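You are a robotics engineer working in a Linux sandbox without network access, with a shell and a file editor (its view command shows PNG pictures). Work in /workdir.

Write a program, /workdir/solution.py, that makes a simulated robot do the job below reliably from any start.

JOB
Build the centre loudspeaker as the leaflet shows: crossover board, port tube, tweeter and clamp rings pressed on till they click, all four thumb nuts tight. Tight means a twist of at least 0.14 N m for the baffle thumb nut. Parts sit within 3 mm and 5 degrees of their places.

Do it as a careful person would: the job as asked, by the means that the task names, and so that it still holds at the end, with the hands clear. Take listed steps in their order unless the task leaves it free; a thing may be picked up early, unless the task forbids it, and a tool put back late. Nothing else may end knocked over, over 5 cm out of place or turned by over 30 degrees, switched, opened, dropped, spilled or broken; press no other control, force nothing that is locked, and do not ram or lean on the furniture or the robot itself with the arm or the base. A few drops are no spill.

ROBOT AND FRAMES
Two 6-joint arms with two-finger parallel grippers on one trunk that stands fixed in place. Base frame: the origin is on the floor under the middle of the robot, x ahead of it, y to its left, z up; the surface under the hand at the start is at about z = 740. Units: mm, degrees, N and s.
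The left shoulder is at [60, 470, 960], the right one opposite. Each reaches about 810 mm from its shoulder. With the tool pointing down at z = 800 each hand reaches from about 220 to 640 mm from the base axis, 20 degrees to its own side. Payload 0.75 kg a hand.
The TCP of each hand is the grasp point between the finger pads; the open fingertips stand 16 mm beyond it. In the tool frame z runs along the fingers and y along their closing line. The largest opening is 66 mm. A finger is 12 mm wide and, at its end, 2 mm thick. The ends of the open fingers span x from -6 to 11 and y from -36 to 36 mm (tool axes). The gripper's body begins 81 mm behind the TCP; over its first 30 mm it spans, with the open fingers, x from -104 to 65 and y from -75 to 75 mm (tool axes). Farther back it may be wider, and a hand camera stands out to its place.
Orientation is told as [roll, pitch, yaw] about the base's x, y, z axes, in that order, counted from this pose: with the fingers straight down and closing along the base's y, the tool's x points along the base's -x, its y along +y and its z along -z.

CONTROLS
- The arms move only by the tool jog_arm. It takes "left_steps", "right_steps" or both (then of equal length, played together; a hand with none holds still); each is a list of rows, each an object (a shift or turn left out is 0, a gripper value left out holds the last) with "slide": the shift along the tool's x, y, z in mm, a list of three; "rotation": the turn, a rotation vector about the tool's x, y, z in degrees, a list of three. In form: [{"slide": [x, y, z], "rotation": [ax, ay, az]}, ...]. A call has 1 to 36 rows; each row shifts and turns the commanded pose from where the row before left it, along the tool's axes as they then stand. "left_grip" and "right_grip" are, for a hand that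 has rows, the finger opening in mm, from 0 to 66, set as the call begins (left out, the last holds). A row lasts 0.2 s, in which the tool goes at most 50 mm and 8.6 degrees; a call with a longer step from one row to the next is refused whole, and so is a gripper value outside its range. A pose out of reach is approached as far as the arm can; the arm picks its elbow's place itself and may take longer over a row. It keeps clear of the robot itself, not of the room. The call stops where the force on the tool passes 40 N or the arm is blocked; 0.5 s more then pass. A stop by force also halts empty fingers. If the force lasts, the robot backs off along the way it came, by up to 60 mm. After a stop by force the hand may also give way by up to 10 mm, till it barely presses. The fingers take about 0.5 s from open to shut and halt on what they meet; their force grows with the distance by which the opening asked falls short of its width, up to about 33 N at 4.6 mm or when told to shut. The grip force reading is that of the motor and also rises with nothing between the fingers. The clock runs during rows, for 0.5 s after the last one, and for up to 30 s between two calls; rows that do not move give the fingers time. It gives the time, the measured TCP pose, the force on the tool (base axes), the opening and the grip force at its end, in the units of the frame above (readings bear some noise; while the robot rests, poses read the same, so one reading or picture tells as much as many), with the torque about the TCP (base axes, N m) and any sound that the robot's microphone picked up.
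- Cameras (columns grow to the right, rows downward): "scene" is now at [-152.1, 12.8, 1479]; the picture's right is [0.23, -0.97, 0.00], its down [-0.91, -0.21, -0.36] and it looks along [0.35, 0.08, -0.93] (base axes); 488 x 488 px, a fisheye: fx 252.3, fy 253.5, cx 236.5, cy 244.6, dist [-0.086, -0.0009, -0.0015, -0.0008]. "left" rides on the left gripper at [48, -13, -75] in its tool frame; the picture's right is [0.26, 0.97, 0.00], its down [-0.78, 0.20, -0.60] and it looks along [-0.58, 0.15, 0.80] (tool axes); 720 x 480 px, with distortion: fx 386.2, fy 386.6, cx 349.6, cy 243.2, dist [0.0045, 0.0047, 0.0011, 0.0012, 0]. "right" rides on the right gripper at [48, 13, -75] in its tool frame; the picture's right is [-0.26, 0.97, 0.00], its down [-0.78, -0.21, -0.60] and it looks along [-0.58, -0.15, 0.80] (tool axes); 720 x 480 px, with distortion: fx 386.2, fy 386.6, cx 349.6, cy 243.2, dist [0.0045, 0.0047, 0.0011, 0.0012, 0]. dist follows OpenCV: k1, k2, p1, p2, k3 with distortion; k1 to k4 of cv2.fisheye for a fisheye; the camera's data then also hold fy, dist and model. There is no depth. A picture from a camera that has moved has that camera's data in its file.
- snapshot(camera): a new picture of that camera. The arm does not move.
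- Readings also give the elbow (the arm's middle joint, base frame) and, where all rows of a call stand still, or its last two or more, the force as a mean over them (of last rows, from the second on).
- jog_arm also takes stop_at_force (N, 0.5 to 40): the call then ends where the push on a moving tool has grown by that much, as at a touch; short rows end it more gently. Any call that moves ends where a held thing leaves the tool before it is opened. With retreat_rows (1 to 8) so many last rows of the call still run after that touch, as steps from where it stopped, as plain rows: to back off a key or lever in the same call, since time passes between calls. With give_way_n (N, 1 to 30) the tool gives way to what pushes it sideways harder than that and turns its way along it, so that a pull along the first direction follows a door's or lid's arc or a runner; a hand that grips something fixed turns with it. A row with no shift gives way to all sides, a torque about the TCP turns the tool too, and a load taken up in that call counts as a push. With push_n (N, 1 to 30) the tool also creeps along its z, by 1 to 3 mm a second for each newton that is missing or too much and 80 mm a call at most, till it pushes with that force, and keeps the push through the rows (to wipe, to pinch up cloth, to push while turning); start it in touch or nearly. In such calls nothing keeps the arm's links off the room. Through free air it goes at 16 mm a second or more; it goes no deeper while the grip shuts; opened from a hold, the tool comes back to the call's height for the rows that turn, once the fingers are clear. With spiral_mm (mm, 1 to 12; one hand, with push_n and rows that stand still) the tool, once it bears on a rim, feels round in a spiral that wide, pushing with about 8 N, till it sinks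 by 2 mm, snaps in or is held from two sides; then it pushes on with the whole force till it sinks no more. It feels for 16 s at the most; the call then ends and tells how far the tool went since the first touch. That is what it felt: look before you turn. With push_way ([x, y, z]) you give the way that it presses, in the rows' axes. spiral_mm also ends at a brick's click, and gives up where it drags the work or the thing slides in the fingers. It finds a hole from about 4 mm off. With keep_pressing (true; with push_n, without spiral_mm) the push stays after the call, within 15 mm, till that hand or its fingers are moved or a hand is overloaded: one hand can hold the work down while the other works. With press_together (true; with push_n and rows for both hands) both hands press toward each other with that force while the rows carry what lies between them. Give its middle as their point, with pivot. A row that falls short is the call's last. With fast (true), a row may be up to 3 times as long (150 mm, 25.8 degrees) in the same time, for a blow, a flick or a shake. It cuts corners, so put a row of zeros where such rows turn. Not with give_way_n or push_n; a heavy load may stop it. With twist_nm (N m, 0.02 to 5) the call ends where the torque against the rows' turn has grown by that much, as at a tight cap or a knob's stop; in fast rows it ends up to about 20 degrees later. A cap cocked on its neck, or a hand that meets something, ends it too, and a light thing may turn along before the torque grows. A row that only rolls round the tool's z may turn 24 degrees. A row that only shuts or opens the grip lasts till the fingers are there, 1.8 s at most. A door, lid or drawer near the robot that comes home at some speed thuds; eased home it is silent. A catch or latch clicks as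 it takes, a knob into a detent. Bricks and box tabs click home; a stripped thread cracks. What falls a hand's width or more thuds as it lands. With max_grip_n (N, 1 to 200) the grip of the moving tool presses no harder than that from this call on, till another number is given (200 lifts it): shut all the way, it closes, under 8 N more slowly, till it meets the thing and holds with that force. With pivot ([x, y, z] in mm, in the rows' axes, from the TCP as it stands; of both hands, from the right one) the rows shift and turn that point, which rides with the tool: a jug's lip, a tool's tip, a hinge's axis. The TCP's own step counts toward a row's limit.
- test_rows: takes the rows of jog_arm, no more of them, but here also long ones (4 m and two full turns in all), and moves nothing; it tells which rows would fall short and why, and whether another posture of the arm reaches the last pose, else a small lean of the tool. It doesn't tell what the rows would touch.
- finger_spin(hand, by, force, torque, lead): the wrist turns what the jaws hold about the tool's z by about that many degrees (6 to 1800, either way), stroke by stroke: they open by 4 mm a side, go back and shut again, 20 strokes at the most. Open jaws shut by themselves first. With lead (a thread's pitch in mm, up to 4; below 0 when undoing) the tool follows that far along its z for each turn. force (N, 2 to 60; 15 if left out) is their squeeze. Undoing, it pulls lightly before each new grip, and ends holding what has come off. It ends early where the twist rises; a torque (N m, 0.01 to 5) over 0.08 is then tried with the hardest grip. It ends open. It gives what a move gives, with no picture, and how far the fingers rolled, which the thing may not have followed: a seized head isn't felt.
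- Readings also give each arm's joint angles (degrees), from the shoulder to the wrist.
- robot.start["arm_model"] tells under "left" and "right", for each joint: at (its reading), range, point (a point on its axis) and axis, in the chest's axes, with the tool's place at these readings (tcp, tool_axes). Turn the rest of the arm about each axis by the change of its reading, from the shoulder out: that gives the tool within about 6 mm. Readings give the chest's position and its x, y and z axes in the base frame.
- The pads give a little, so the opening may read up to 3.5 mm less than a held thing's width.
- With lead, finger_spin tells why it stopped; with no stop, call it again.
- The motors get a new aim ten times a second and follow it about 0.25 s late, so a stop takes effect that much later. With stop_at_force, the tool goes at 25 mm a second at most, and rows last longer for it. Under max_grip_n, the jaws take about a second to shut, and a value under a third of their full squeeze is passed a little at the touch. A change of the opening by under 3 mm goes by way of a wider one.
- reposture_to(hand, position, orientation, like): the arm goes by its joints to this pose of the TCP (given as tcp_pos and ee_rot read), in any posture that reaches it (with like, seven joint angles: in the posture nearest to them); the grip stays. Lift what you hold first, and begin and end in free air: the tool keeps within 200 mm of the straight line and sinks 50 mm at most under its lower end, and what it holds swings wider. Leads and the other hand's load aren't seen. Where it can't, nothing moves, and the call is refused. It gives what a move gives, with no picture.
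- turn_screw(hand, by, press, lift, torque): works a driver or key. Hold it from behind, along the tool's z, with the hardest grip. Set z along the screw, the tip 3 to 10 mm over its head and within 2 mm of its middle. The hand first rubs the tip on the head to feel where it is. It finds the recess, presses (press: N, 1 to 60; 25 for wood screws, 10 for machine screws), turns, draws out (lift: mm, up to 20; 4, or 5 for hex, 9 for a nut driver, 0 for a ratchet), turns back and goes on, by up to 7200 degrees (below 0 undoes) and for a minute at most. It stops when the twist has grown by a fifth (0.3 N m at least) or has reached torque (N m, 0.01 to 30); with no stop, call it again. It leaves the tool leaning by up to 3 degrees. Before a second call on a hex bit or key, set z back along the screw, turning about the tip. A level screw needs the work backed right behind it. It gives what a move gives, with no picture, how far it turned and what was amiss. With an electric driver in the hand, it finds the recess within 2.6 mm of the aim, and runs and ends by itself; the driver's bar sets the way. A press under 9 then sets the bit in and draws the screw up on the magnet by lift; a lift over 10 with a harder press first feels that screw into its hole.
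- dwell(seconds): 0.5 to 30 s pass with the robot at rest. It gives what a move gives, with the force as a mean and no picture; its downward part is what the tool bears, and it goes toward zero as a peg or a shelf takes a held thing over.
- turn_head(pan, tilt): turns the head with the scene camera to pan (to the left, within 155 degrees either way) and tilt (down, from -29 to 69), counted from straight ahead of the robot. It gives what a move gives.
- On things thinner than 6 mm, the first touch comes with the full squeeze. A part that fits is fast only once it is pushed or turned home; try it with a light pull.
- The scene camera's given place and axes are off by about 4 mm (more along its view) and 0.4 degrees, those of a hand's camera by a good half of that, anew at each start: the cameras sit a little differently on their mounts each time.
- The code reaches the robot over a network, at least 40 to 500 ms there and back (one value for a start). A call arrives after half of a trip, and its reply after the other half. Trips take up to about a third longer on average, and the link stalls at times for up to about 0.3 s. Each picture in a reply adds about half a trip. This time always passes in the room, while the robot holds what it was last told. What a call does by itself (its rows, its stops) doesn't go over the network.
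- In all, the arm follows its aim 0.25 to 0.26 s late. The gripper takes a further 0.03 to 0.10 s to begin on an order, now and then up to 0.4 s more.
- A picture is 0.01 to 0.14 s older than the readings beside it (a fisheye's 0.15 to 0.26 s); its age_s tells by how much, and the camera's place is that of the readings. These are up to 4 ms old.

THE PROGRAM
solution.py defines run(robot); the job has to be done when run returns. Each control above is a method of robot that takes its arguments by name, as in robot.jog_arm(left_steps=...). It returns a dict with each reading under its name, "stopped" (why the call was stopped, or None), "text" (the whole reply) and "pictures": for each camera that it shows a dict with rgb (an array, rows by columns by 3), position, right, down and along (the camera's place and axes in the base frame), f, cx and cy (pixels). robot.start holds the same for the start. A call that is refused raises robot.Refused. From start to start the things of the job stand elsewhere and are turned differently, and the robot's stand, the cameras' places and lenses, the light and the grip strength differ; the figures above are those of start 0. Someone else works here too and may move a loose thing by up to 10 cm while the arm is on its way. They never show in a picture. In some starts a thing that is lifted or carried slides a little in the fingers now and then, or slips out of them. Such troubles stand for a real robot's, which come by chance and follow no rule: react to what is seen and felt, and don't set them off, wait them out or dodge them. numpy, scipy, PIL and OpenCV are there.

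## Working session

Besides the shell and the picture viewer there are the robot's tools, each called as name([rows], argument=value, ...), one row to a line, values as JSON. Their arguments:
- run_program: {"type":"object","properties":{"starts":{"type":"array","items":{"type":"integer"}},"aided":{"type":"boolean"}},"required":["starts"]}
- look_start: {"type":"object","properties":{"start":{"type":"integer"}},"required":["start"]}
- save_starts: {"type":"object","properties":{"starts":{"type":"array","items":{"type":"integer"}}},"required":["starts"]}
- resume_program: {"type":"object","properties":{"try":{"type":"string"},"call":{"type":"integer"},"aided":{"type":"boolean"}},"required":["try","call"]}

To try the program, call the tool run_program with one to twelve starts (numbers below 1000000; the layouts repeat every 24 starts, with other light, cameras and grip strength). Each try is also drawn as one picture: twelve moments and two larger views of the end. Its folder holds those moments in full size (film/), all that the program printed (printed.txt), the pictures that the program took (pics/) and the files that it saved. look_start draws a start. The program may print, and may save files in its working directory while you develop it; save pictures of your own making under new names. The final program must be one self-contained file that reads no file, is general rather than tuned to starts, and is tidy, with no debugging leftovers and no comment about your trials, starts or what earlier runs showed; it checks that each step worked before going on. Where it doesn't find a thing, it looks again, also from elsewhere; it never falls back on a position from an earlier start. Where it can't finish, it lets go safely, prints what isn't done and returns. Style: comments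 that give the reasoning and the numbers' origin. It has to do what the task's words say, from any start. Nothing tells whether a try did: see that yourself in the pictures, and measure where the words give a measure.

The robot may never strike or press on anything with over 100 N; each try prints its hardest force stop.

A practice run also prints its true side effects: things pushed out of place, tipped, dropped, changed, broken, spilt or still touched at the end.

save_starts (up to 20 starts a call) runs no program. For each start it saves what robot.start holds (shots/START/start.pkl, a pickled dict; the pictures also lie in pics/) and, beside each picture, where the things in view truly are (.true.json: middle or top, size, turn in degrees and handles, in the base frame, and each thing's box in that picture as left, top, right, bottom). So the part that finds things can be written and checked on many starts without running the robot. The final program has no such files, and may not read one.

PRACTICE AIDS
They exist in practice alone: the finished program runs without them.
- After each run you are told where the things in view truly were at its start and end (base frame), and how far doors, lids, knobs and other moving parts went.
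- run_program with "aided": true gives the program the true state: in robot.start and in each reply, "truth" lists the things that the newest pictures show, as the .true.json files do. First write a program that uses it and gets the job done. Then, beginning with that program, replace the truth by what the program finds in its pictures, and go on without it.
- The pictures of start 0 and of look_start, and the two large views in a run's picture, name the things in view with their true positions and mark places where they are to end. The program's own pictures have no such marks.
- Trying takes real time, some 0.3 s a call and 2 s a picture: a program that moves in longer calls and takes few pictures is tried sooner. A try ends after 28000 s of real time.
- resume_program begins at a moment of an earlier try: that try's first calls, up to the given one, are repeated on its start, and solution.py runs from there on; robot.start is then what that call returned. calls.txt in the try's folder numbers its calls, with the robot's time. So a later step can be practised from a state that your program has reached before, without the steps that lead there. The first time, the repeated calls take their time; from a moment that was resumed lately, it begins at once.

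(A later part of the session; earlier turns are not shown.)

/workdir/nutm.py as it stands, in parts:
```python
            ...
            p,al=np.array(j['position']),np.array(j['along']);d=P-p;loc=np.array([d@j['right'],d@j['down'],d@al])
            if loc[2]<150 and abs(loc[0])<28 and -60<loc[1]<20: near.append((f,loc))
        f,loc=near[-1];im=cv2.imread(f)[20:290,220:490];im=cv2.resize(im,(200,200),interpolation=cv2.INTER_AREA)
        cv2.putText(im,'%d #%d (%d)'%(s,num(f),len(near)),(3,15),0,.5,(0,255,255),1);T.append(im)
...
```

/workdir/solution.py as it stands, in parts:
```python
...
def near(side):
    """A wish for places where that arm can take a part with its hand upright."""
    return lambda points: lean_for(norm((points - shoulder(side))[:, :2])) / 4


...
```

View /workdir/tmp/m.png

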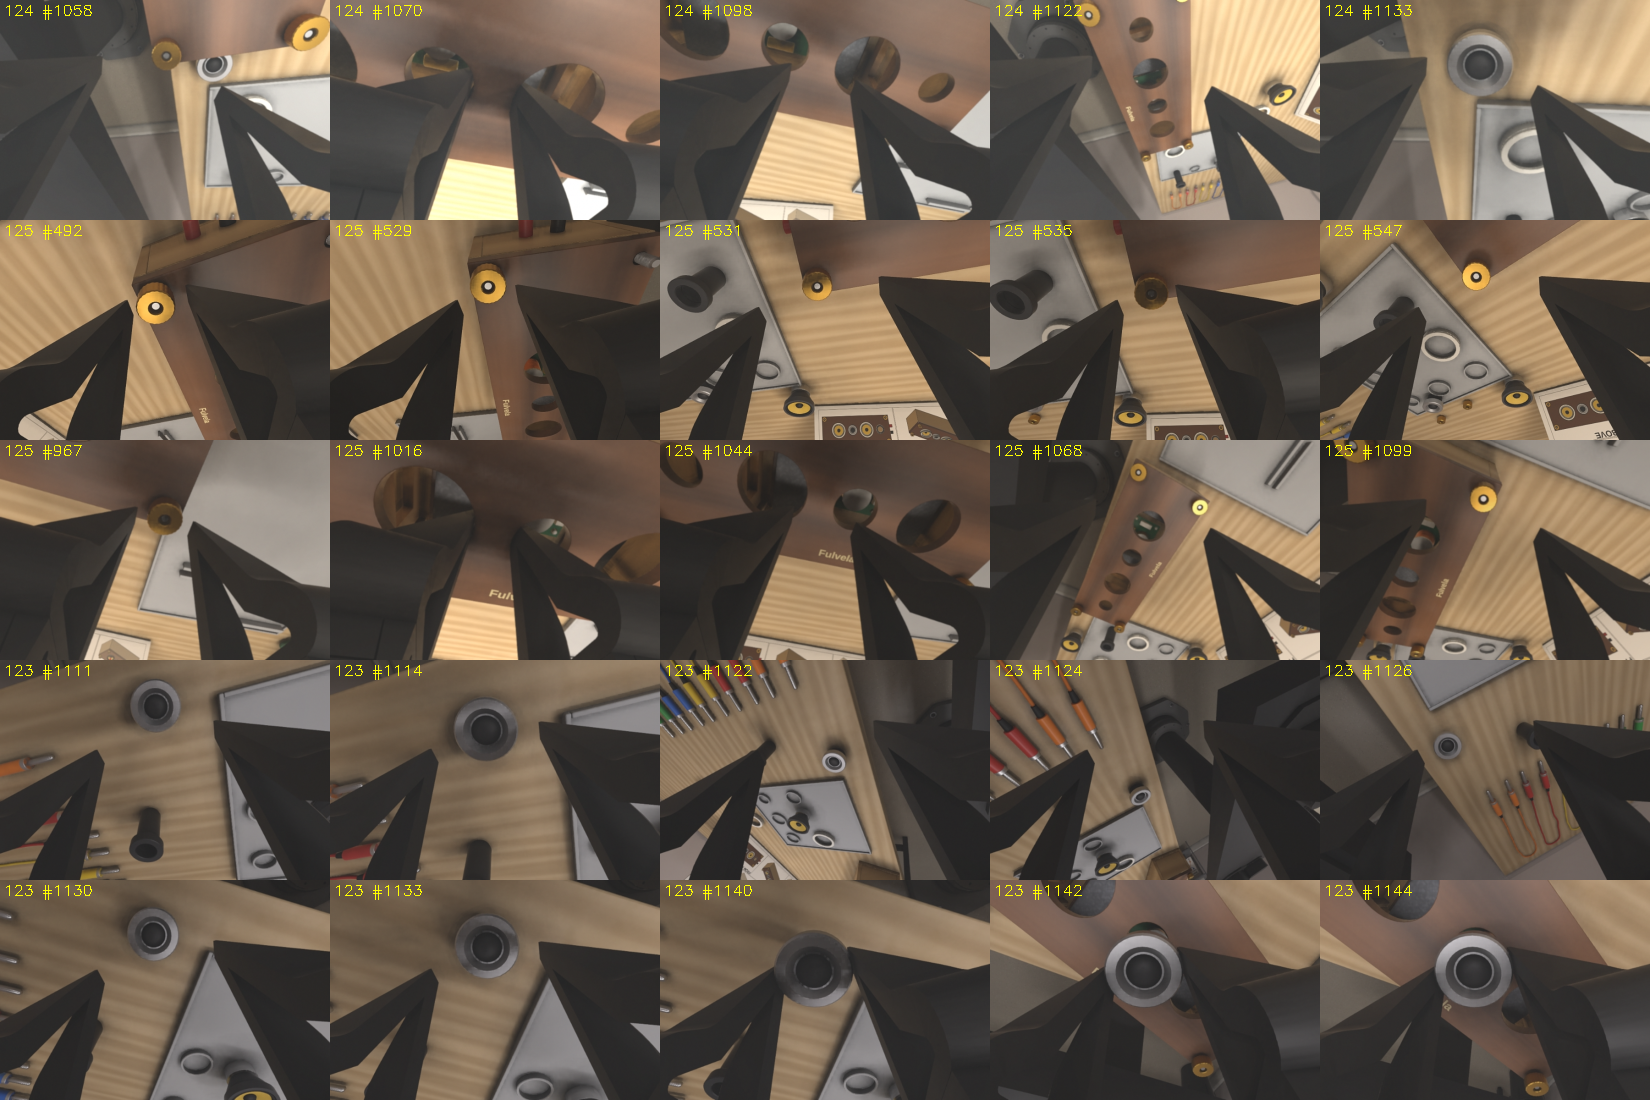

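run_program(starts=[156,157,158,159,160,161,162,163,164,165,166,167])

```text
start 156: the program ran to its end; ended at 2637 s after 1245 calls; force stops 1, the hardest at 40 N; side effects: none; picture: runs/040_start156/film.png
truly, at the start (base frame, mm): speaker cabinet middle [450.0, 20.0, 788.0], turned -90.0 degrees; window brace middle [441.0, 286.0, 778.0], turned -2.0 degrees; front baffle middle [414.0, 427.0, 762.0], turned -2.0 degrees; felt pad middle [326.0, 134.0, 751.0], turned -57.0 degrees; felt pad middle [581.0, 132.0, 751.0], turned -54.0 degrees; woofer middle [295.0, 37.0, 761.0], turned 128.0 degrees; woofer middle [362.0, -374.0, 767.0], turned 121.0 degrees; crossover board middle [509.0, 284.0, 757.0], turned -92.0 degrees; tweeter middle [419.0, -289.0, 758.0], turned 31.0 degrees; port tube middle [343.0, -260.0, 773.0], turned -103.0 degrees; clamp ring middle [614.0, -91.0, 746.0], turned 172.0 degrees; clamp ring middle [507.0, -479.0, 746.0], turned -3.0 degrees; baffle thumb nut middle [552.0, 54.0, 747.0], turned -31.0 degrees; baffle thumb nut middle [595.0, -202.0, 747.0], turned -112.0 degrees; baffle thumb nut middle [575.0, -348.0, 750.0], turned 106.0 degrees; speaker driver tray middle [420.0, -290.0, 746.0], turned -90.0 degrees
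truly, at the end (base frame, mm): speaker cabinet middle [296.0, 4.0, 788.0], turned -92.0 degrees; front baffle middle [295.0, -2.0, 819.0], turned -92.0 degrees; woofer middle [293.0, -75.0, 811.0], turned 167.0 degrees; woofer middle [297.0, 44.0, 811.0], turned 163.0 degrees; tweeter middle [295.0, -16.0, 821.0], turned 60.0 degrees; port tube middle [299.0, 102.0, 806.0], turned -58.0 degrees; clamp ring middle [293.0, -76.0, 830.0], turned 79.0 degrees; clamp ring middle [297.0, 44.0, 830.0], turned 55.0 degrees; orange plug middle [300.0, -621.0, 746.0], turned -175.0 degrees; orange plug middle [340.0, -621.0, 746.0], turned -80.0 degrees; red plug middle [374.0, -621.0, 746.0], turned -6.0 degrees; red plug middle [414.0, -621.0, 746.0], turned -144.0 degrees; blue gig t-shirt middle [392.0, 749.0, 793.0], its own corners (two of the hem, then the upper outer ends) [[482.0, 719.0, 742.0], [437.0, 737.0, 741.0], [468.0, 809.0, 755.0], [470.0, 787.0, 742.0]], the middle of its top edge [350.0, 748.0, 838.0], 10% lying open; yellow plug middle [448.0, -621.0, 746.0], turned -175.0 degrees; yellow plug middle [488.0, -621.0, 746.0], turned -80.0 degrees; speaker panel tray middle [412.0, 352.0, 749.0], turned -92.0 degrees
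Trying again: the thumb nut is not between the fingers.
Trying again: the woofer is no longer where it lay.
Trying again: the fingers did not get the woofer.
Trying again: the woofer is not where it seems to be.
The loudspeaker is built.

start 157: the program ran to its end; ended at 2324 s after 1254 calls; force stops 0; side effects: none; picture: runs/040_start157/film.png
truly, at the start (base frame, mm): speaker cabinet middle [598.0, 119.0, 788.0], turned -93.0 degrees; window brace middle [522.0, 385.0, 778.0], turned -6.0 degrees; front baffle middle [504.0, 528.0, 762.0], turned -6.0 degrees; felt pad middle [420.0, 142.0, 751.0], turned 174.0 degrees; felt pad middle [336.0, 182.0, 751.0], turned -158.0 degrees; woofer middle [455.0, 40.0, 761.0], turned 120.0 degrees; woofer middle [312.0, -223.0, 761.0], turned -160.0 degrees; crossover board middle [583.0, 412.0, 757.0], turned 160.0 degrees; tweeter middle [361.0, -4.0, 752.0], turned 0.0 degrees; port tube middle [665.0, -212.0, 767.0], turned 9.0 degrees; clamp ring middle [504.0, -191.0, 752.0], turned 57.0 degrees; clamp ring middle [662.0, -344.0, 746.0], turned 16.0 degrees; baffle thumb nut middle [455.0, -335.0, 750.0], turned 19.0 degrees; baffle thumb nut middle [403.0, -359.0, 747.0], turned -129.0 degrees; baffle thumb nut middle [643.0, -158.0, 747.0], turned 47.0 degrees; speaker driver tray middle [470.0, -190.0, 746.0], turned -90.0 degrees
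truly, at the end (base frame, mm): speaker cabinet middle [356.0, 91.0, 788.0], turned -94.0 degrees; front baffle middle [355.0, 84.0, 819.0], turned -94.0 degrees; woofer middle [358.0, 130.0, 811.0], turned 133.0 degrees; woofer middle [350.0, 11.0, 811.0], turned -149.0 degrees; tweeter middle [354.0, 70.0, 821.0], turned 26.0 degrees; port tube middle [362.0, 188.0, 806.0], turned 94.0 degrees; clamp ring middle [358.0, 130.0, 830.0], turned 158.0 degrees; clamp ring middle [350.0, 10.0, 830.0], turned 118.0 degrees; baffle thumb nut middle [320.0, 221.0, 831.0], turned 50.0 degrees; baffle thumb nut middle [408.0, 216.0, 831.0], turned 161.0 degrees; orange plug middle [350.0, -521.0, 746.0], turned -175.0 degrees; orange plug middle [390.0, -521.0, 746.0], turned -80.0 degrees; red plug middle [424.0, -521.0, 746.0], turned -6.0 degrees; orange lead middle [370.0, -663.0, 742.0]; red plug middle [464.0, -521.0, 746.0], turned -144.0 degrees; red lead middle [444.0, -663.0, 742.0]
The loudspeaker is built.

start 158: the program ran to its end; ended at 3011 s after 1452 calls; force stops 0; side effects: none; picture: runs/040_start158/film.png
truly, at the start (base frame, mm): speaker cabinet middle [450.0, -30.0, 788.0], turned -90.0 degrees; window brace middle [472.0, 232.0, 778.0], turned -1.0 degrees; front baffle middle [441.0, 373.0, 762.0], turned -1.0 degrees; felt pad middle [330.0, 234.0, 757.0], turned -1.0 degrees; felt pad middle [405.0, 233.0, 757.0], turned -1.0 degrees; woofer middle [443.0, -329.0, 767.0], turned -132.0 degrees; woofer middle [417.0, -240.0, 767.0], turned -40.0 degrees; crossover board middle [290.0, 84.0, 751.0], turned -4.0 degrees; tweeter middle [403.0, -500.0, 752.0], turned 26.0 degrees; port tube middle [615.0, -493.0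, 767.0], turned -123.0 degrees; clamp ring middle [289.0, -103.0, 746.0], turned -41.0 degrees; clamp ring middle [321.0, -414.0, 752.0], turned 126.0 degrees; baffle thumb nut middle [364.0, -108.0, 747.0], turned 2.0 degrees; baffle thumb nut middle [570.0, -384.0, 750.0], turned -86.0 degrees; baffle thumb nut middle [622.0, -347.0, 747.0], turned -138.0 degrees; speaker driver tray middle [420.0, -340.0, 746.0], turned -90.0 degrees
truly, at the end (base frame, mm): speaker cabinet middle [292.0, -54.0, 788.0], turned -90.0 degrees; window brace middle [293.0, 15.0, 781.0], turned 90.0 degrees; front baffle middle [293.0, -60.0, 819.0], turned -90.0 degrees; felt pad middle [295.0, -26.0, 760.0], turned 90.0 degrees; woofer middle [292.0, -133.0, 811.0], turned -89.0 degrees; woofer middle [293.0, -14.0, 811.0], turned -40.0 degrees; crossover board middle [292.0, -90.0, 765.0], turned -90.0 degrees; tweeter middle [293.0, -74.0, 821.0], turned 134.0 degrees; port tube middle [293.0, 44.0, 806.0], turned -75.0 degrees; clamp ring middle [292.0, -134.0, 830.0], turned -19.0 degrees; clamp ring middle [293.0, -14.0, 830.0], turned 170.0 degrees; baffle thumb nut middle [248.0, -194.0, 831.0], turned 136.0 degrees; baffle thumb nut middle [337.0, 73.0, 831.0], turned -119.0 degrees; baffle thumb nut middle [336.0, -195.0, 831.0], turned -173.0 degrees; blue gig t-shirt middle [392.0, 699.0, 793.0], its own corners (two of the hem, then the upper outer ends) [[482.0, 669.0, 742.0], [437.0, 687.0, 741.0], [468.0, 759.0, 755.0], [470.0, 737.0, 742.0]], the middle of its top edge [350.0, 698.0, 838.0], 10% lying open; orange plug middle [300.0, -671.0, 746.0], turned -175.0 degrees
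Trying again: the crossover board slipped out of the fingers.
Trying again: the crossover board slipped out of the fingers.
Trying again: the crossover board slipped out of the fingers.
Trying again: the cabinet has slid away.
Trying again: the woofer has been moved.
The loudspeaker is built.

start 159: the program ran to its end; ended at 2310 s after 1199 calls; force stops 0; side effects: none; picture: runs/040_start159/film.png
truly, at the start (base frame, mm): speaker cabinet middle [450.0, 70.0, 788.0], turned -90.0 degrees; window brace middle [449.0, 326.0, 778.0], turned 3.0 degrees; front baffle middle [410.0, 464.0, 762.0], turned 3.0 degrees; felt pad middle [308.0, 319.0, 757.0], turned 3.0 degrees; felt pad middle [382.0, 323.0, 757.0], turned 3.0 degrees; woofer middle [404.0, -147.0, 767.0], turned -138.0 degrees; woofer middle [460.0, -260.0, 767.0], turned 20.0 degrees; crossover board middle [335.0, 162.0, 751.0], turned 70.0 degrees; tweeter middle [330.0, -243.0, 758.0], turned 172.0 degrees; port tube middle [307.0, -427.0, 767.0], turned 77.0 degrees; clamp ring middle [387.0, -448.0, 746.0], turned 78.0 degrees; clamp ring middle [314.0, 8.0, 746.0], turned 129.0 degrees; baffle thumb nut middle [557.0, -39.0, 747.0], turned 134.0 degrees; baffle thumb nut middle [315.0, 94.0, 747.0], turned -15.0 degrees; baffle thumb nut middle [331.0, -135.0, 753.0], turned 110.0 degrees; speaker driver tray middle [420.0, -240.0, 746.0], turned -90.0 degrees
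truly, at the end (base frame, mm): speaker cabinet middle [381.0, 50.0, 788.0], turned -101.0 degrees; front baffle middle [379.0, 44.0, 819.0], turned -101.0 degrees; woofer middle [388.0, 89.0, 811.0], turned -180.0 degrees; woofer middle [365.0, -29.0, 811.0], turned 38.0 degrees; tweeter middle [376.0, 31.0, 821.0], turned 26.0 degrees; port tube middle [399.0, 146.0, 806.0], turned 141.0 degrees; clamp ring middle [365.0, -28.0, 830.0], turned 128.0 degrees; clamp ring middle [388.0, 90.0, 830.0], turned 69.0 degrees; baffle thumb nut middle [398.0, -96.0, 831.0], turned 119.0 degrees; orange plug middle [300.0, -571.0, 746.0], turned -175.0 degrees; orange plug middle [340.0, -571.0, 746.0], turned -80.0 degrees; red plug middle [374.0, -571.0, 746.0], turned -6.0 degrees; red plug middle [414.0, -571.0, 746.0], turned -144.0 degrees; yellow plug middle [448.0, -571.0, 746.0], turned -175.0 degrees; orange lead middle [320.0, -713.0, 742.0]; speaker panel tray middle [414.0, 390.0, 749.0], turned -87.0 degrees
Trying again: the crossover board slipped out of the fingers.
The loudspeaker is built.

start 160: the program ran to its end; ended at 2024 s after 1196 calls; force stops 0; side effects: none; picture: runs/040_start160/film.png
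truly, at the start (base frame, mm): speaker cabinet middle [528.0, 61.0, 788.0], turned -86.0 degrees; window brace middle [507.0, 337.0, 778.0], turned 2.0 degrees; front baffle middle [469.0, 476.0, 762.0], turned 2.0 degrees; felt pad middle [334.0, 195.0, 751.0], turned -64.0 degrees; felt pad middle [398.0, 85.0, 751.0], turned -74.0 degrees; woofer middle [512.0, -156.0, 767.0], turned 12.0 degrees; woofer middle [714.0, -211.0, 761.0], turned -148.0 degrees; crossover board middle [575.0, 340.0, 757.0], turned -88.0 degrees; tweeter middle [600.0, -433.0, 752.0], turned 13.0 degrees; port tube middle [360.0, -310.0, 773.0], turned -77.0 degrees; clamp ring middle [387.0, -234.0, 752.0], turned 123.0 degrees; clamp ring middle [500.0, -443.0, 746.0], turned -110.0 degrees; baffle thumb nut middle [354.0, -164.0, 753.0], turned -122.0 degrees; baffle thumb nut middle [428.0, 147.0, 747.0], turned -159.0 degrees; baffle thumb nut middle [411.0, -49.0, 747.0], turned 20.0 degrees; baffle thumb nut middle [328.0, 15.0, 747.0], turned 51.0 degrees
truly, at the end (base frame, mm): speaker cabinet middle [351.0, 63.0, 788.0], turned -87.0 degrees; front baffle middle [352.0, 56.0, 819.0], turned -87.0 degrees; woofer middle [350.0, 102.0, 811.0], turned 105.0 degrees; woofer middle [355.0, -18.0, 811.0], turned -11.0 degrees; tweeter middle [352.0, 42.0, 821.0], turned 76.0 degrees; port tube middle [347.0, 160.0, 806.0], turned -16.0 degrees; clamp ring middle [350.0, 102.0, 830.0], turned 111.0 degrees; clamp ring middle [355.0, -18.0, 830.0], turned -47.0 degrees; baffle thumb nut middle [401.0, -75.0, 831.0], turned 9.0 degrees; orange plug middle [350.0, -571.0, 746.0], turned -175.0 degrees; orange plug middle [390.0, -571.0, 746.0], turned -80.0 degrees; red plug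 middle [424.0, -571.0, 746.0], turned -6.0 degrees; red plug middle [464.0, -571.0, 746.0], turned -144.0 degrees; orange lead middle [370.0, -713.0, 742.0]; yellow plug middle [498.0, -571.0, 746.0], turned -175.0 degrees; speaker panel tray middle [472.0, 401.0, 749.0], turned -88.0 degrees
The loudspeaker is built.

start 161: the program ran to its end; ended at 2089 s after 1250 calls; force stops 0; side effects: none; picture: runs/040_start161/film.png
truly, at the start (base frame, mm): speaker cabinet middle [387.0, 133.0, 788.0], turned 50.0 degrees; window brace middle [512.0, 380.0, 778.0], turned 0.0 degrees; front baffle middle [480.0, 520.0, 762.0], turned 0.0 degrees; felt pad middle [606.0, 242.0, 751.0], turned 51.0 degrees; felt pad middle [435.0, 397.0, 757.0], turned -110.0 degrees; woofer middle [691.0, -240.0, 761.0], turned -28.0 degrees; woofer middle [496.0, -372.0, 761.0], turned -124.0 degrees; crossover board middle [580.0, 380.0, 757.0], turned -90.0 degrees; tweeter middle [386.0, -354.0, 752.0], turned 75.0 degrees; port tube middle [288.0, -160.0, 767.0], turned 34.0 degrees; clamp ring middle [620.0, 135.0, 746.0], turned -40.0 degrees; clamp ring middle [492.0, -96.0, 752.0], turned 129.0 degrees; baffle thumb nut middle [559.0, -291.0, 753.0], turned -23.0 degrees; baffle thumb nut middle [600.0, 23.0, 747.0], turned -113.0 degrees; baffle thumb nut middle [379.0, -203.0, 753.0], turned 12.0 degrees; speaker driver tray middle [477.0, -176.0, 746.0], turned -91.0 degrees
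truly, at the end (base frame, mm): speaker cabinet middle [410.0, 157.0, 788.0], turned 49.0 degrees; front baffle middle [413.0, 161.0, 819.0], turned 49.0 degrees; woofer middle [461.0, 217.0, 811.0], turned -145.0 degrees; woofer middle [383.0, 127.0, 811.0], turned -30.0 degrees; tweeter middle [422.0, 172.0, 821.0], turned -28.0 degrees; port tube middle [345.0, 83.0, 806.0], turned -23.0 degrees; clamp ring middle [383.0, 126.0, 830.0], turned 143.0 degrees; clamp ring middle [462.0, 217.0, 830.0], turned 29.0 degrees; baffle thumb nut middle [535.0, 233.0, 831.0], turned 157.0 degrees; baffle thumb nut middle [469.0, 291.0, 831.0], turned -96.0 degrees; orange plug middle [350.0, -521.0, 746.0], turned -175.0 degrees; orange plug middle [390.0, -521.0, 746.0], turned -80.0 degrees; red plug middle [424.0, -521.0, 746.0], turned -6.0 degrees; orange lead middle [370.0, -663.0, 742.0]; red plug middle [464.0, -521.0, 746.0], turned -144.0 degrees; yellow plug middle [498.0, -521.0, 746.0], turned -175.0 degrees
The loudspeaker is built.

start 162: the program ran to its end; ended at 2331 s after 1441 calls; force stops 1, the hardest at 40 N; side effects: none; picture: runs/040_start162/film.png
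truly, at the start (base frame, mm): speaker cabinet middle [546.0, -36.0, 788.0], turned -9.0 degrees; window brace middle [562.0, 280.0, 778.0], turned 0.0 degrees; front baffle middle [530.0, 420.0, 762.0], turned 0.0 degrees; felt pad middle [420.0, 280.0, 757.0], turned 0.0 degrees; felt pad middle [419.0, 130.0, 751.0], turned -43.0 degrees; woofer middle [605.0, -212.0, 767.0], turned -90.0 degrees; woofer middle [362.0, -376.0, 761.0], turned -49.0 degrees; crossover board middle [646.0, 117.0, 751.0], turned -9.0 degrees; tweeter middle [678.0, -330.0, 752.0], turned -28.0 degrees; port tube middle [691.0, -474.0, 767.0], turned 118.0 degrees; clamp ring middle [515.0, -212.0, 752.0], turned -90.0 degrees; clamp ring middle [515.0, -300.0, 752.0], turned -90.0 degrees; baffle thumb nut middle [469.0, -474.0, 747.0], turned -119.0 degrees; baffle thumb nut middle [445.0, -220.0, 753.0], turned 175.0 degrees; baffle thumb nut middle [617.0, -401.0, 753.0], turned -180.0 degrees; speaker driver tray middle [520.0, -290.0, 746.0], turned -90.0 degrees
truly, at the end (base frame, mm): speaker cabinet middle [409.0, 54.0, 788.0], turned -95.0 degrees; front baffle middle [409.0, 47.0, 819.0], turned -95.0 degrees; woofer middle [412.0, 94.0, 811.0], turned -78.0 degrees; woofer middle [403.0, -26.0, 811.0], turned -9.0 degrees; tweeter middle [408.0, 34.0, 821.0], turned 13.0 degrees; port tube middle [417.0, 151.0, 806.0], turned -157.0 degrees; clamp ring middle [412.0, 93.0, 830.0], turned 130.0 degrees; clamp ring middle [403.0, -26.0, 830.0], turned -46.0 degrees; baffle thumb nut middle [441.0, -89.0, 831.0], turned -73.0 degrees; baffle thumb nut middle [462.0, 178.0, 831.0], turned 112.0 degrees; orange plug middle [400.0, -621.0, 746.0], turned -175.0 degrees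; orange plug middle [440.0, -621.0, 746.0], turned -80.0 degrees; red plug middle [474.0, -621.0, 746.0], turned -6.0 degrees; blue gig t-shirt middle [492.0, 749.0, 793.0], its own corners (two of the hem, then the upper outer ends) [[582.0, 719.0, 742.0], [537.0, 737.0, 741.0], [568.0, 809.0, 755.0], [570.0, 787.0, 742.0]], the middle of its top edge [450.0, 748.0, 838.0], 10% lying open; red plug middle [514.0, -621.0, 746.0], turned -144.0 degrees; orange lead middle [420.0, -763.0, 742.0]
Trying again: the baffle slipped out of the fingers.
Trying again: the fingers did not get the clamp ring.
The loudspeaker is built.

start 163: the program ran to its end; ended at 2193 s after 1273 calls; force stops 0; side effects: none; picture: runs/040_start163/film.png
truly, at the start (base frame, mm): speaker cabinet middle [500.0, 170.0, 788.0], turned -90.0 degrees; window brace middle [512.0, 430.0, 778.0], turned 0.0 degrees; front baffle middle [480.0, 570.0, 762.0], turned 0.0 degrees; felt pad middle [370.0, 430.0, 757.0], turned 0.0 degrees; felt pad middle [445.0, 430.0, 757.0], turned 0.0 degrees; woofer middle [359.0, -49.0, 767.0], turned -144.0 degrees; woofer middle [625.0, 92.0, 761.0], turned 53.0 degrees; crossover board middle [376.0, 290.0, 751.0], turned -34.0 degrees; tweeter middle [646.0, -73.0, 752.0], turned -177.0 degrees; port tube middle [690.0, -281.0, 767.0], turned 132.0 degrees; clamp ring middle [376.0, 179.0, 746.0], turned -41.0 degrees; clamp ring middle [677.0, -178.0, 746.0], turned 20.0 degrees; baffle thumb nut middle [439.0, -340.0, 747.0], turned -93.0 degrees; baffle thumb nut middle [554.0, -152.0, 753.0], turned 171.0 degrees; baffle thumb nut middle [283.0, -193.0, 747.0], turned 161.0 degrees; baffle thumb nut middle [325.0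, 99.0, 747.0], turned -145.0 degrees
truly, at the end (base frame, mm): speaker cabinet middle [359.0, 213.0, 788.0], turned -96.0 degrees; front baffle middle [358.0, 206.0, 819.0], turned -97.0 degrees; woofer middle [364.0, 252.0, 811.0], turned 74.0 degrees; woofer middle [350.0, 133.0, 811.0], turned -58.0 degrees; tweeter middle [357.0, 193.0, 821.0], turned -48.0 degrees; port tube middle [370.0, 310.0, 806.0], turned -115.0 degrees; clamp ring middle [364.0, 252.0, 830.0], turned -3.0 degrees; clamp ring middle [350.0, 133.0, 830.0], turned 104.0 degrees; baffle thumb nut middle [300.0, 78.0, 831.0], turned 136.0 degrees; baffle thumb nut middle [387.0, 69.0, 831.0], turned -131.0 degrees; orange plug middle [350.0, -471.0, 746.0], turned -175.0 degrees; orange plug middle [390.0, -471.0, 746.0], turned -80.0 degrees; orange lead middle [370.0, -613.0, 742.0]; red plug middle [424.0, -471.0, 746.0], turned -6.0 degrees; red lead middle [444.0, -613.0, 742.0]; red plug middle [464.0, -471.0, 746.0], turned -144.0 degrees
The loudspeaker is built.

start 164: the program ran to its end; ended at 2146 s after 1191 calls; force stops 0; side effects: none; picture: runs/040_start164/film.png
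truly, at the start (base frame, mm): speaker cabinet middle [450.0, 20.0, 788.0], turned -90.0 degrees; window brace middle [462.0, 280.0, 778.0], turned 0.0 degrees; front baffle middle [430.0, 420.0, 762.0], turned 0.0 degrees; felt pad middle [333.0, 103.0, 751.0], turned 39.0 degrees; felt pad middle [527.0, 279.0, 757.0], turned -113.0 degrees; woofer middle [420.0, -193.0, 767.0], turned -85.0 degrees; woofer middle [336.0, -100.0, 761.0], turned -60.0 degrees; crossover board middle [625.0, 278.0, 751.0], turned -179.0 degrees; tweeter middle [635.0, -429.0, 752.0], turned 28.0 degrees; port tube middle [373.0, -318.0, 773.0], turned -58.0 degrees; clamp ring middle [470.0, -486.0, 746.0], turned -26.0 degrees; clamp ring middle [571.0, -75.0, 746.0], turned -44.0 degrees; baffle thumb nut middle [593.0, 45.0, 747.0], turned 148.0 degrees; baffle thumb nut middle [638.0, -263.0, 747.0], turned 27.0 degrees; baffle thumb nut middle [575.0, -301.0, 747.0], turned 25.0 degrees; speaker driver tray middle [420.0, -290.0, 746.0], turned -90.0 degrees
truly, at the end (base frame, mm): speaker cabinet middle [355.0, 30.0, 788.0], turned -91.0 degrees; front baffle middle [355.0, 23.0, 819.0], turned -91.0 degrees; woofer middle [354.0, -51.0, 811.0], turned -71.0 degrees; woofer middle [356.0, 69.0, 811.0], turned -62.0 degrees; tweeter middle [355.0, 9.0, 821.0], turned 88.0 degrees; port tube middle [357.0, 127.0, 806.0], turned 0.0 degrees; clamp ring middle [354.0, -51.0, 830.0], turned 24.0 degrees; clamp ring middle [356.0, 69.0, 830.0], turned 135.0 degrees; baffle thumb nut middle [313.0, 159.0, 831.0], turned -78.0 degrees; orange plug middle [300.0, -621.0, 746.0], turned -175.0 degrees; orange plug middle [340.0, -621.0, 746.0], turned -80.0 degrees; red plug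 middle [374.0, -621.0, 746.0], turned -6.0 degrees; red plug middle [414.0, -621.0, 746.0], turned -144.0 degrees; blue gig t-shirt middle [392.0, 749.0, 793.0], its own corners (two of the hem, then the upper outer ends) [[482.0, 719.0, 742.0], [437.0, 737.0, 741.0], [468.0, 809.0, 755.0], [470.0, 787.0, 742.0]], the middle of its top edge [350.0, 748.0, 838.0], 10% lying open; yellow plug middle [448.0, -621.0, 746.0], turned -175.0 degrees; yellow plug middle [488.0, -621.0, 746.0], turned -80.0 degrees
Trying again: the clamp ring is no longer where it lay.
The loudspeaker is built.

start 165: the program ran to its end; ended at 2276 s after 1304 calls; force stops 0; side effects: none; picture: runs/040_start165/film.png
truly, at the start (base frame, mm): speaker cabinet middle [549.0, 154.0, 788.0], turned -93.0 degrees; window brace middle [522.0, 431.0, 778.0], turned 1.0 degrees; front baffle middle [488.0, 570.0, 762.0], turned 1.0 degrees; felt pad middle [380.0, 428.0, 757.0], turned 1.0 degrees; felt pad middle [397.0, 233.0, 751.0], turned -87.0 degrees; woofer middle [313.0, -64.0, 761.0], turned 121.0 degrees; woofer middle [483.0, -73.0, 767.0], turned -123.0 degrees; crossover board middle [467.0, 427.0, 757.0], turned -72.0 degrees; tweeter middle [368.0, -187.0, 758.0], turned 180.0 degrees; port tube middle [623.0, -165.0, 767.0], turned -102.0 degrees; clamp ring middle [690.0, -260.0, 746.0], turned 9.0 degrees; clamp ring middle [372.0, 46.0, 746.0], turned -93.0 degrees; baffle thumb nut middle [429.0, -164.0, 753.0], turned -32.0 degrees; baffle thumb nut middle [443.0, 163.0, 747.0], turned 60.0 degrees; baffle thumb nut middle [392.0, -303.0, 747.0], turned 173.0 degrees; baffle thumb nut middle [374.0, 105.0, 747.0], turned 81.0 degrees
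truly, at the end (base frame, mm): speaker cabinet middle [355.0, 213.0, 788.0], turned -95.0 degrees; front baffle middle [355.0, 207.0, 819.0], turned -95.0 degrees; woofer middle [360.0, 253.0, 811.0], turned -49.0 degrees; woofer middle [348.0, 134.0, 811.0], turned -8.0 degrees; tweeter middle [354.0, 193.0, 821.0], turned 115.0 degrees; port tube middle [365.0, 311.0, 806.0], turned -33.0 degrees; clamp ring middle [348.0, 134.0, 830.0], turned -71.0 degrees; clamp ring middle [359.0, 253.0, 830.0], turned 90.0 degrees; baffle thumb nut middle [299.0, 78.0, 831.0], turned 23.0 degrees; baffle thumb nut middle [387.0, 70.0, 831.0], turned -76.0 degrees; orange plug middle [350.0, -471.0, 746.0], turned -175.0 degrees; orange plug middle [390.0, -471.0, 746.0], turned -80.0 degrees; orange lead middle [370.0, -613.0, 742.0]; red plug middle [424.0, -471.0, 746.0], turned -6.0 degrees; red lead middle [444.0, -613.0, 742.0]; red plug middle [464.0, -471.0, 746.0], turned -144.0 degrees
Trying again: the thumb nut is no longer where it lay.
The loudspeaker is built.

start 166: the program ran to its end; ended at 2438 s after 1254 calls; force stops 0; side effects: none; picture: runs/040_start166/film.png
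truly, at the start (base frame, mm): speaker cabinet middle [487.0, 12.0, 788.0], turned -88.0 degrees; window brace middle [480.0, 285.0, 778.0], turned 0.0 degrees; front baffle middle [448.0, 425.0, 762.0], turned 0.0 degrees; felt pad middle [353.0, 94.0, 751.0], turned 37.0 degrees; felt pad middle [366.0, 275.0, 757.0], turned -136.0 degrees; woofer middle [610.0, -99.0, 761.0], turned -161.0 degrees; woofer middle [336.0, -143.0, 761.0], turned -66.0 degrees; crossover board middle [612.0, 24.0, 751.0], turned 130.0 degrees; tweeter middle [303.0, -345.0, 752.0], turned -163.0 degrees; port tube middle [438.0, -311.0, 773.0], turned 150.0 degrees; clamp ring middle [549.0, -515.0, 746.0], turned -63.0 degrees; clamp ring middle [355.0, -504.0, 746.0], turned -80.0 degrees; baffle thumb nut middle [475.0, -219.0, 753.0], turned 79.0 degrees; baffle thumb nut middle [594.0, -285.0, 753.0], turned 161.0 degrees; baffle thumb nut middle [351.0, -9.0, 747.0], turned 46.0 degrees; baffle thumb nut middle [594.0, -390.0, 753.0], turned 107.0 degrees
truly, at the end (base frame, mm): speaker cabinet middle [342.0, 63.0, 788.0], turned -94.0 degrees; front baffle middle [342.0, 57.0, 819.0], turned -94.0 degrees; woofer middle [337.0, -17.0, 811.0], turned 149.0 degrees; woofer middle [344.0, 102.0, 811.0], turned -84.0 degrees; tweeter middle [341.0, 43.0, 821.0], turned 28.0 degrees; port tube middle [348.0, 160.0, 806.0], turned -154.0 degrees; clamp ring middle [337.0, -17.0, 830.0], turned -8.0 degrees; clamp ring middle [345.0, 103.0, 830.0], turned 96.0 degrees; baffle thumb nut middle [394.0, 188.0, 831.0], turned -118.0 degrees; baffle thumb nut middle [377.0, -80.0, 831.0], turned 14.0 degrees; orange plug middle [350.0, -621.0, 746.0], turned -175.0 degrees;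 orange plug middle [390.0, -621.0, 746.0], turned -80.0 degrees; red plug middle [424.0, -621.0, 746.0], turned -6.0 degrees; red plug middle [464.0, -621.0, 746.0], turned -144.0 degrees; blue gig t-shirt middle [442.0, 749.0, 793.0], its own corners (two of the hem, then the upper outer ends) [[531.0, 719.0, 742.0], [487.0, 737.0, 741.0], [518.0, 809.0, 755.0], [520.0, 787.0, 742.0]], the middle of its top edge [400.0, 748.0, 838.0], 10% lying open; yellow plug middle [498.0, -621.0, 746.0], turned -175.0 degrees
Trying again: the felt pad is no longer where it lay.
The loudspeaker is built.

start 167: the program ran to its end; ended at 2278 s after 1360 calls; force stops 0; side effects: none; picture: runs/040_start167/film.png
truly, at the start (base frame, mm): speaker cabinet middle [492.0, 33.0, 788.0], turned 8.0 degrees; window brace middle [512.0, 285.0, 778.0], turned 1.0 degrees; front baffle middle [477.0, 424.0, 762.0], turned 1.0 degrees; felt pad middle [370.0, 282.0, 757.0], turned 1.0 degrees; felt pad middle [393.0, 162.0, 751.0], turned -115.0 degrees; woofer middle [555.0, -212.0, 767.0], turned -90.0 degrees; woofer middle [452.0, -339.0, 767.0], turned 156.0 degrees; crossover board middle [580.0, 286.0, 757.0], turned -89.0 degrees; tweeter middle [463.0, -471.0, 752.0], turned 40.0 degrees; port tube middle [375.0, -269.0, 773.0], turned 35.0 degrees; clamp ring middle [402.0, -106.0, 746.0], turned -20.0 degrees; clamp ring middle [735.0, -288.0, 746.0], turned -148.0 degrees; baffle thumb nut middle [640.0, -455.0, 747.0], turned 82.0 degrees; baffle thumb nut middle [535.0, -103.0, 747.0], turned -172.0 degrees; speaker driver tray middle [470.0, -290.0, 746.0], turned -90.0 degrees; speaker panel tray middle [478.0, 349.0, 749.0], turned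 -89.0 degrees
truly, at the end (base frame, mm): speaker cabinet middle [367.0, 28.0, 788.0], turned -83.0 degrees; front baffle middle [367.0, 22.0, 819.0], turned -83.0 degrees; woofer middle [377.0, -51.0, 811.0], turned -83.0 degrees; woofer middle [361.0, 68.0, 811.0], turned 44.0 degrees; tweeter middle [369.0, 8.0, 821.0], turned 135.0 degrees; port tube middle [355.0, 126.0, 806.0], turned 86.0 degrees; clamp ring middle [362.0, 68.0, 830.0], turned -134.0 degrees; clamp ring middle [376.0, -51.0, 830.0], turned -5.0 degrees; baffle thumb nut middle [395.0, 161.0, 831.0], turned 90.0 degrees; baffle thumb nut middle [308.0, 150.0, 831.0], turned 31.0 degrees; orange plug middle [350.0, -621.0, 746.0], turned -175.0 degrees; orange plug middle [390.0, -621.0, 746.0], turned -80.0 degrees; red plug middle [424.0, -621.0, 746.0], turned -6.0 degrees; red plug middle [464.0, -621.0, 746.0], turned -144.0 degrees; blue gig t-shirt middle [442.0, 749.0, 793.0], its own corners (two of the hem, then the upper outer ends) [[532.0, 719.0, 742.0], [487.0, 737.0, 741.0], [518.0, 809.0, 755.0], [520.0, 787.0, 742.0]], the middle of its top edge [400.0, 748.0, 838.0], 10% lying open; yellow plug middle [498.0, -621.0, 746.0], turned -175.0 degrees
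Trying again: the tweeter is no longer where it lay.
The loudspeaker is built.
```

```bash
cd /workdir && python3 inm.py 040 >/dev/null && cp tmp/m.png tmp/m_in.png && python3 - <<'E'
import re
s=open('nutm.py').read()
s=re.sub(r'B=\{.*\}','B={156:(295,-2,-92),157:(355,84,-94),158:(293,-60,-90),159:(379,44,-101),160:(352,56,-87),161:(413,161,49),162:(409,47,-95),163:(358,206,-97),164:(355,23,-91),165:(355,207,-95),166:(342,57,-94),167:(367,22,-83)}',s)
s=s.replace("near.append((f,loc))","(cv2.inRange(cv2.cvtColor(cv2.imread(f)[60:190,300:400],cv2.COLOR_BGR2HSV),(14,130,50),(35,255,255)).mean()>25) and near.append((f,loc))").replace("f,loc=near[-1];","f,loc=(near or [(fs[-1],0)])[-1];").replace('(200,200)','(180,180)')
open('nutm2.py','w').write(s)
E
python3 nutm2.py 040; cmp solution.py runs/040_start156/solution.py && echo same file
```

```text
same fileTraceback (most recent call last):
  File "/workdir/inm.py", line 16, in <module>
    k=next(i for i in range(len(R)-5) if all(r[1]>0.22 for r in R[i:i+5]))
StopIteration
python3.13: can't open file '/workdir/nutm2.py': [Errno 2] No such file or directory
```

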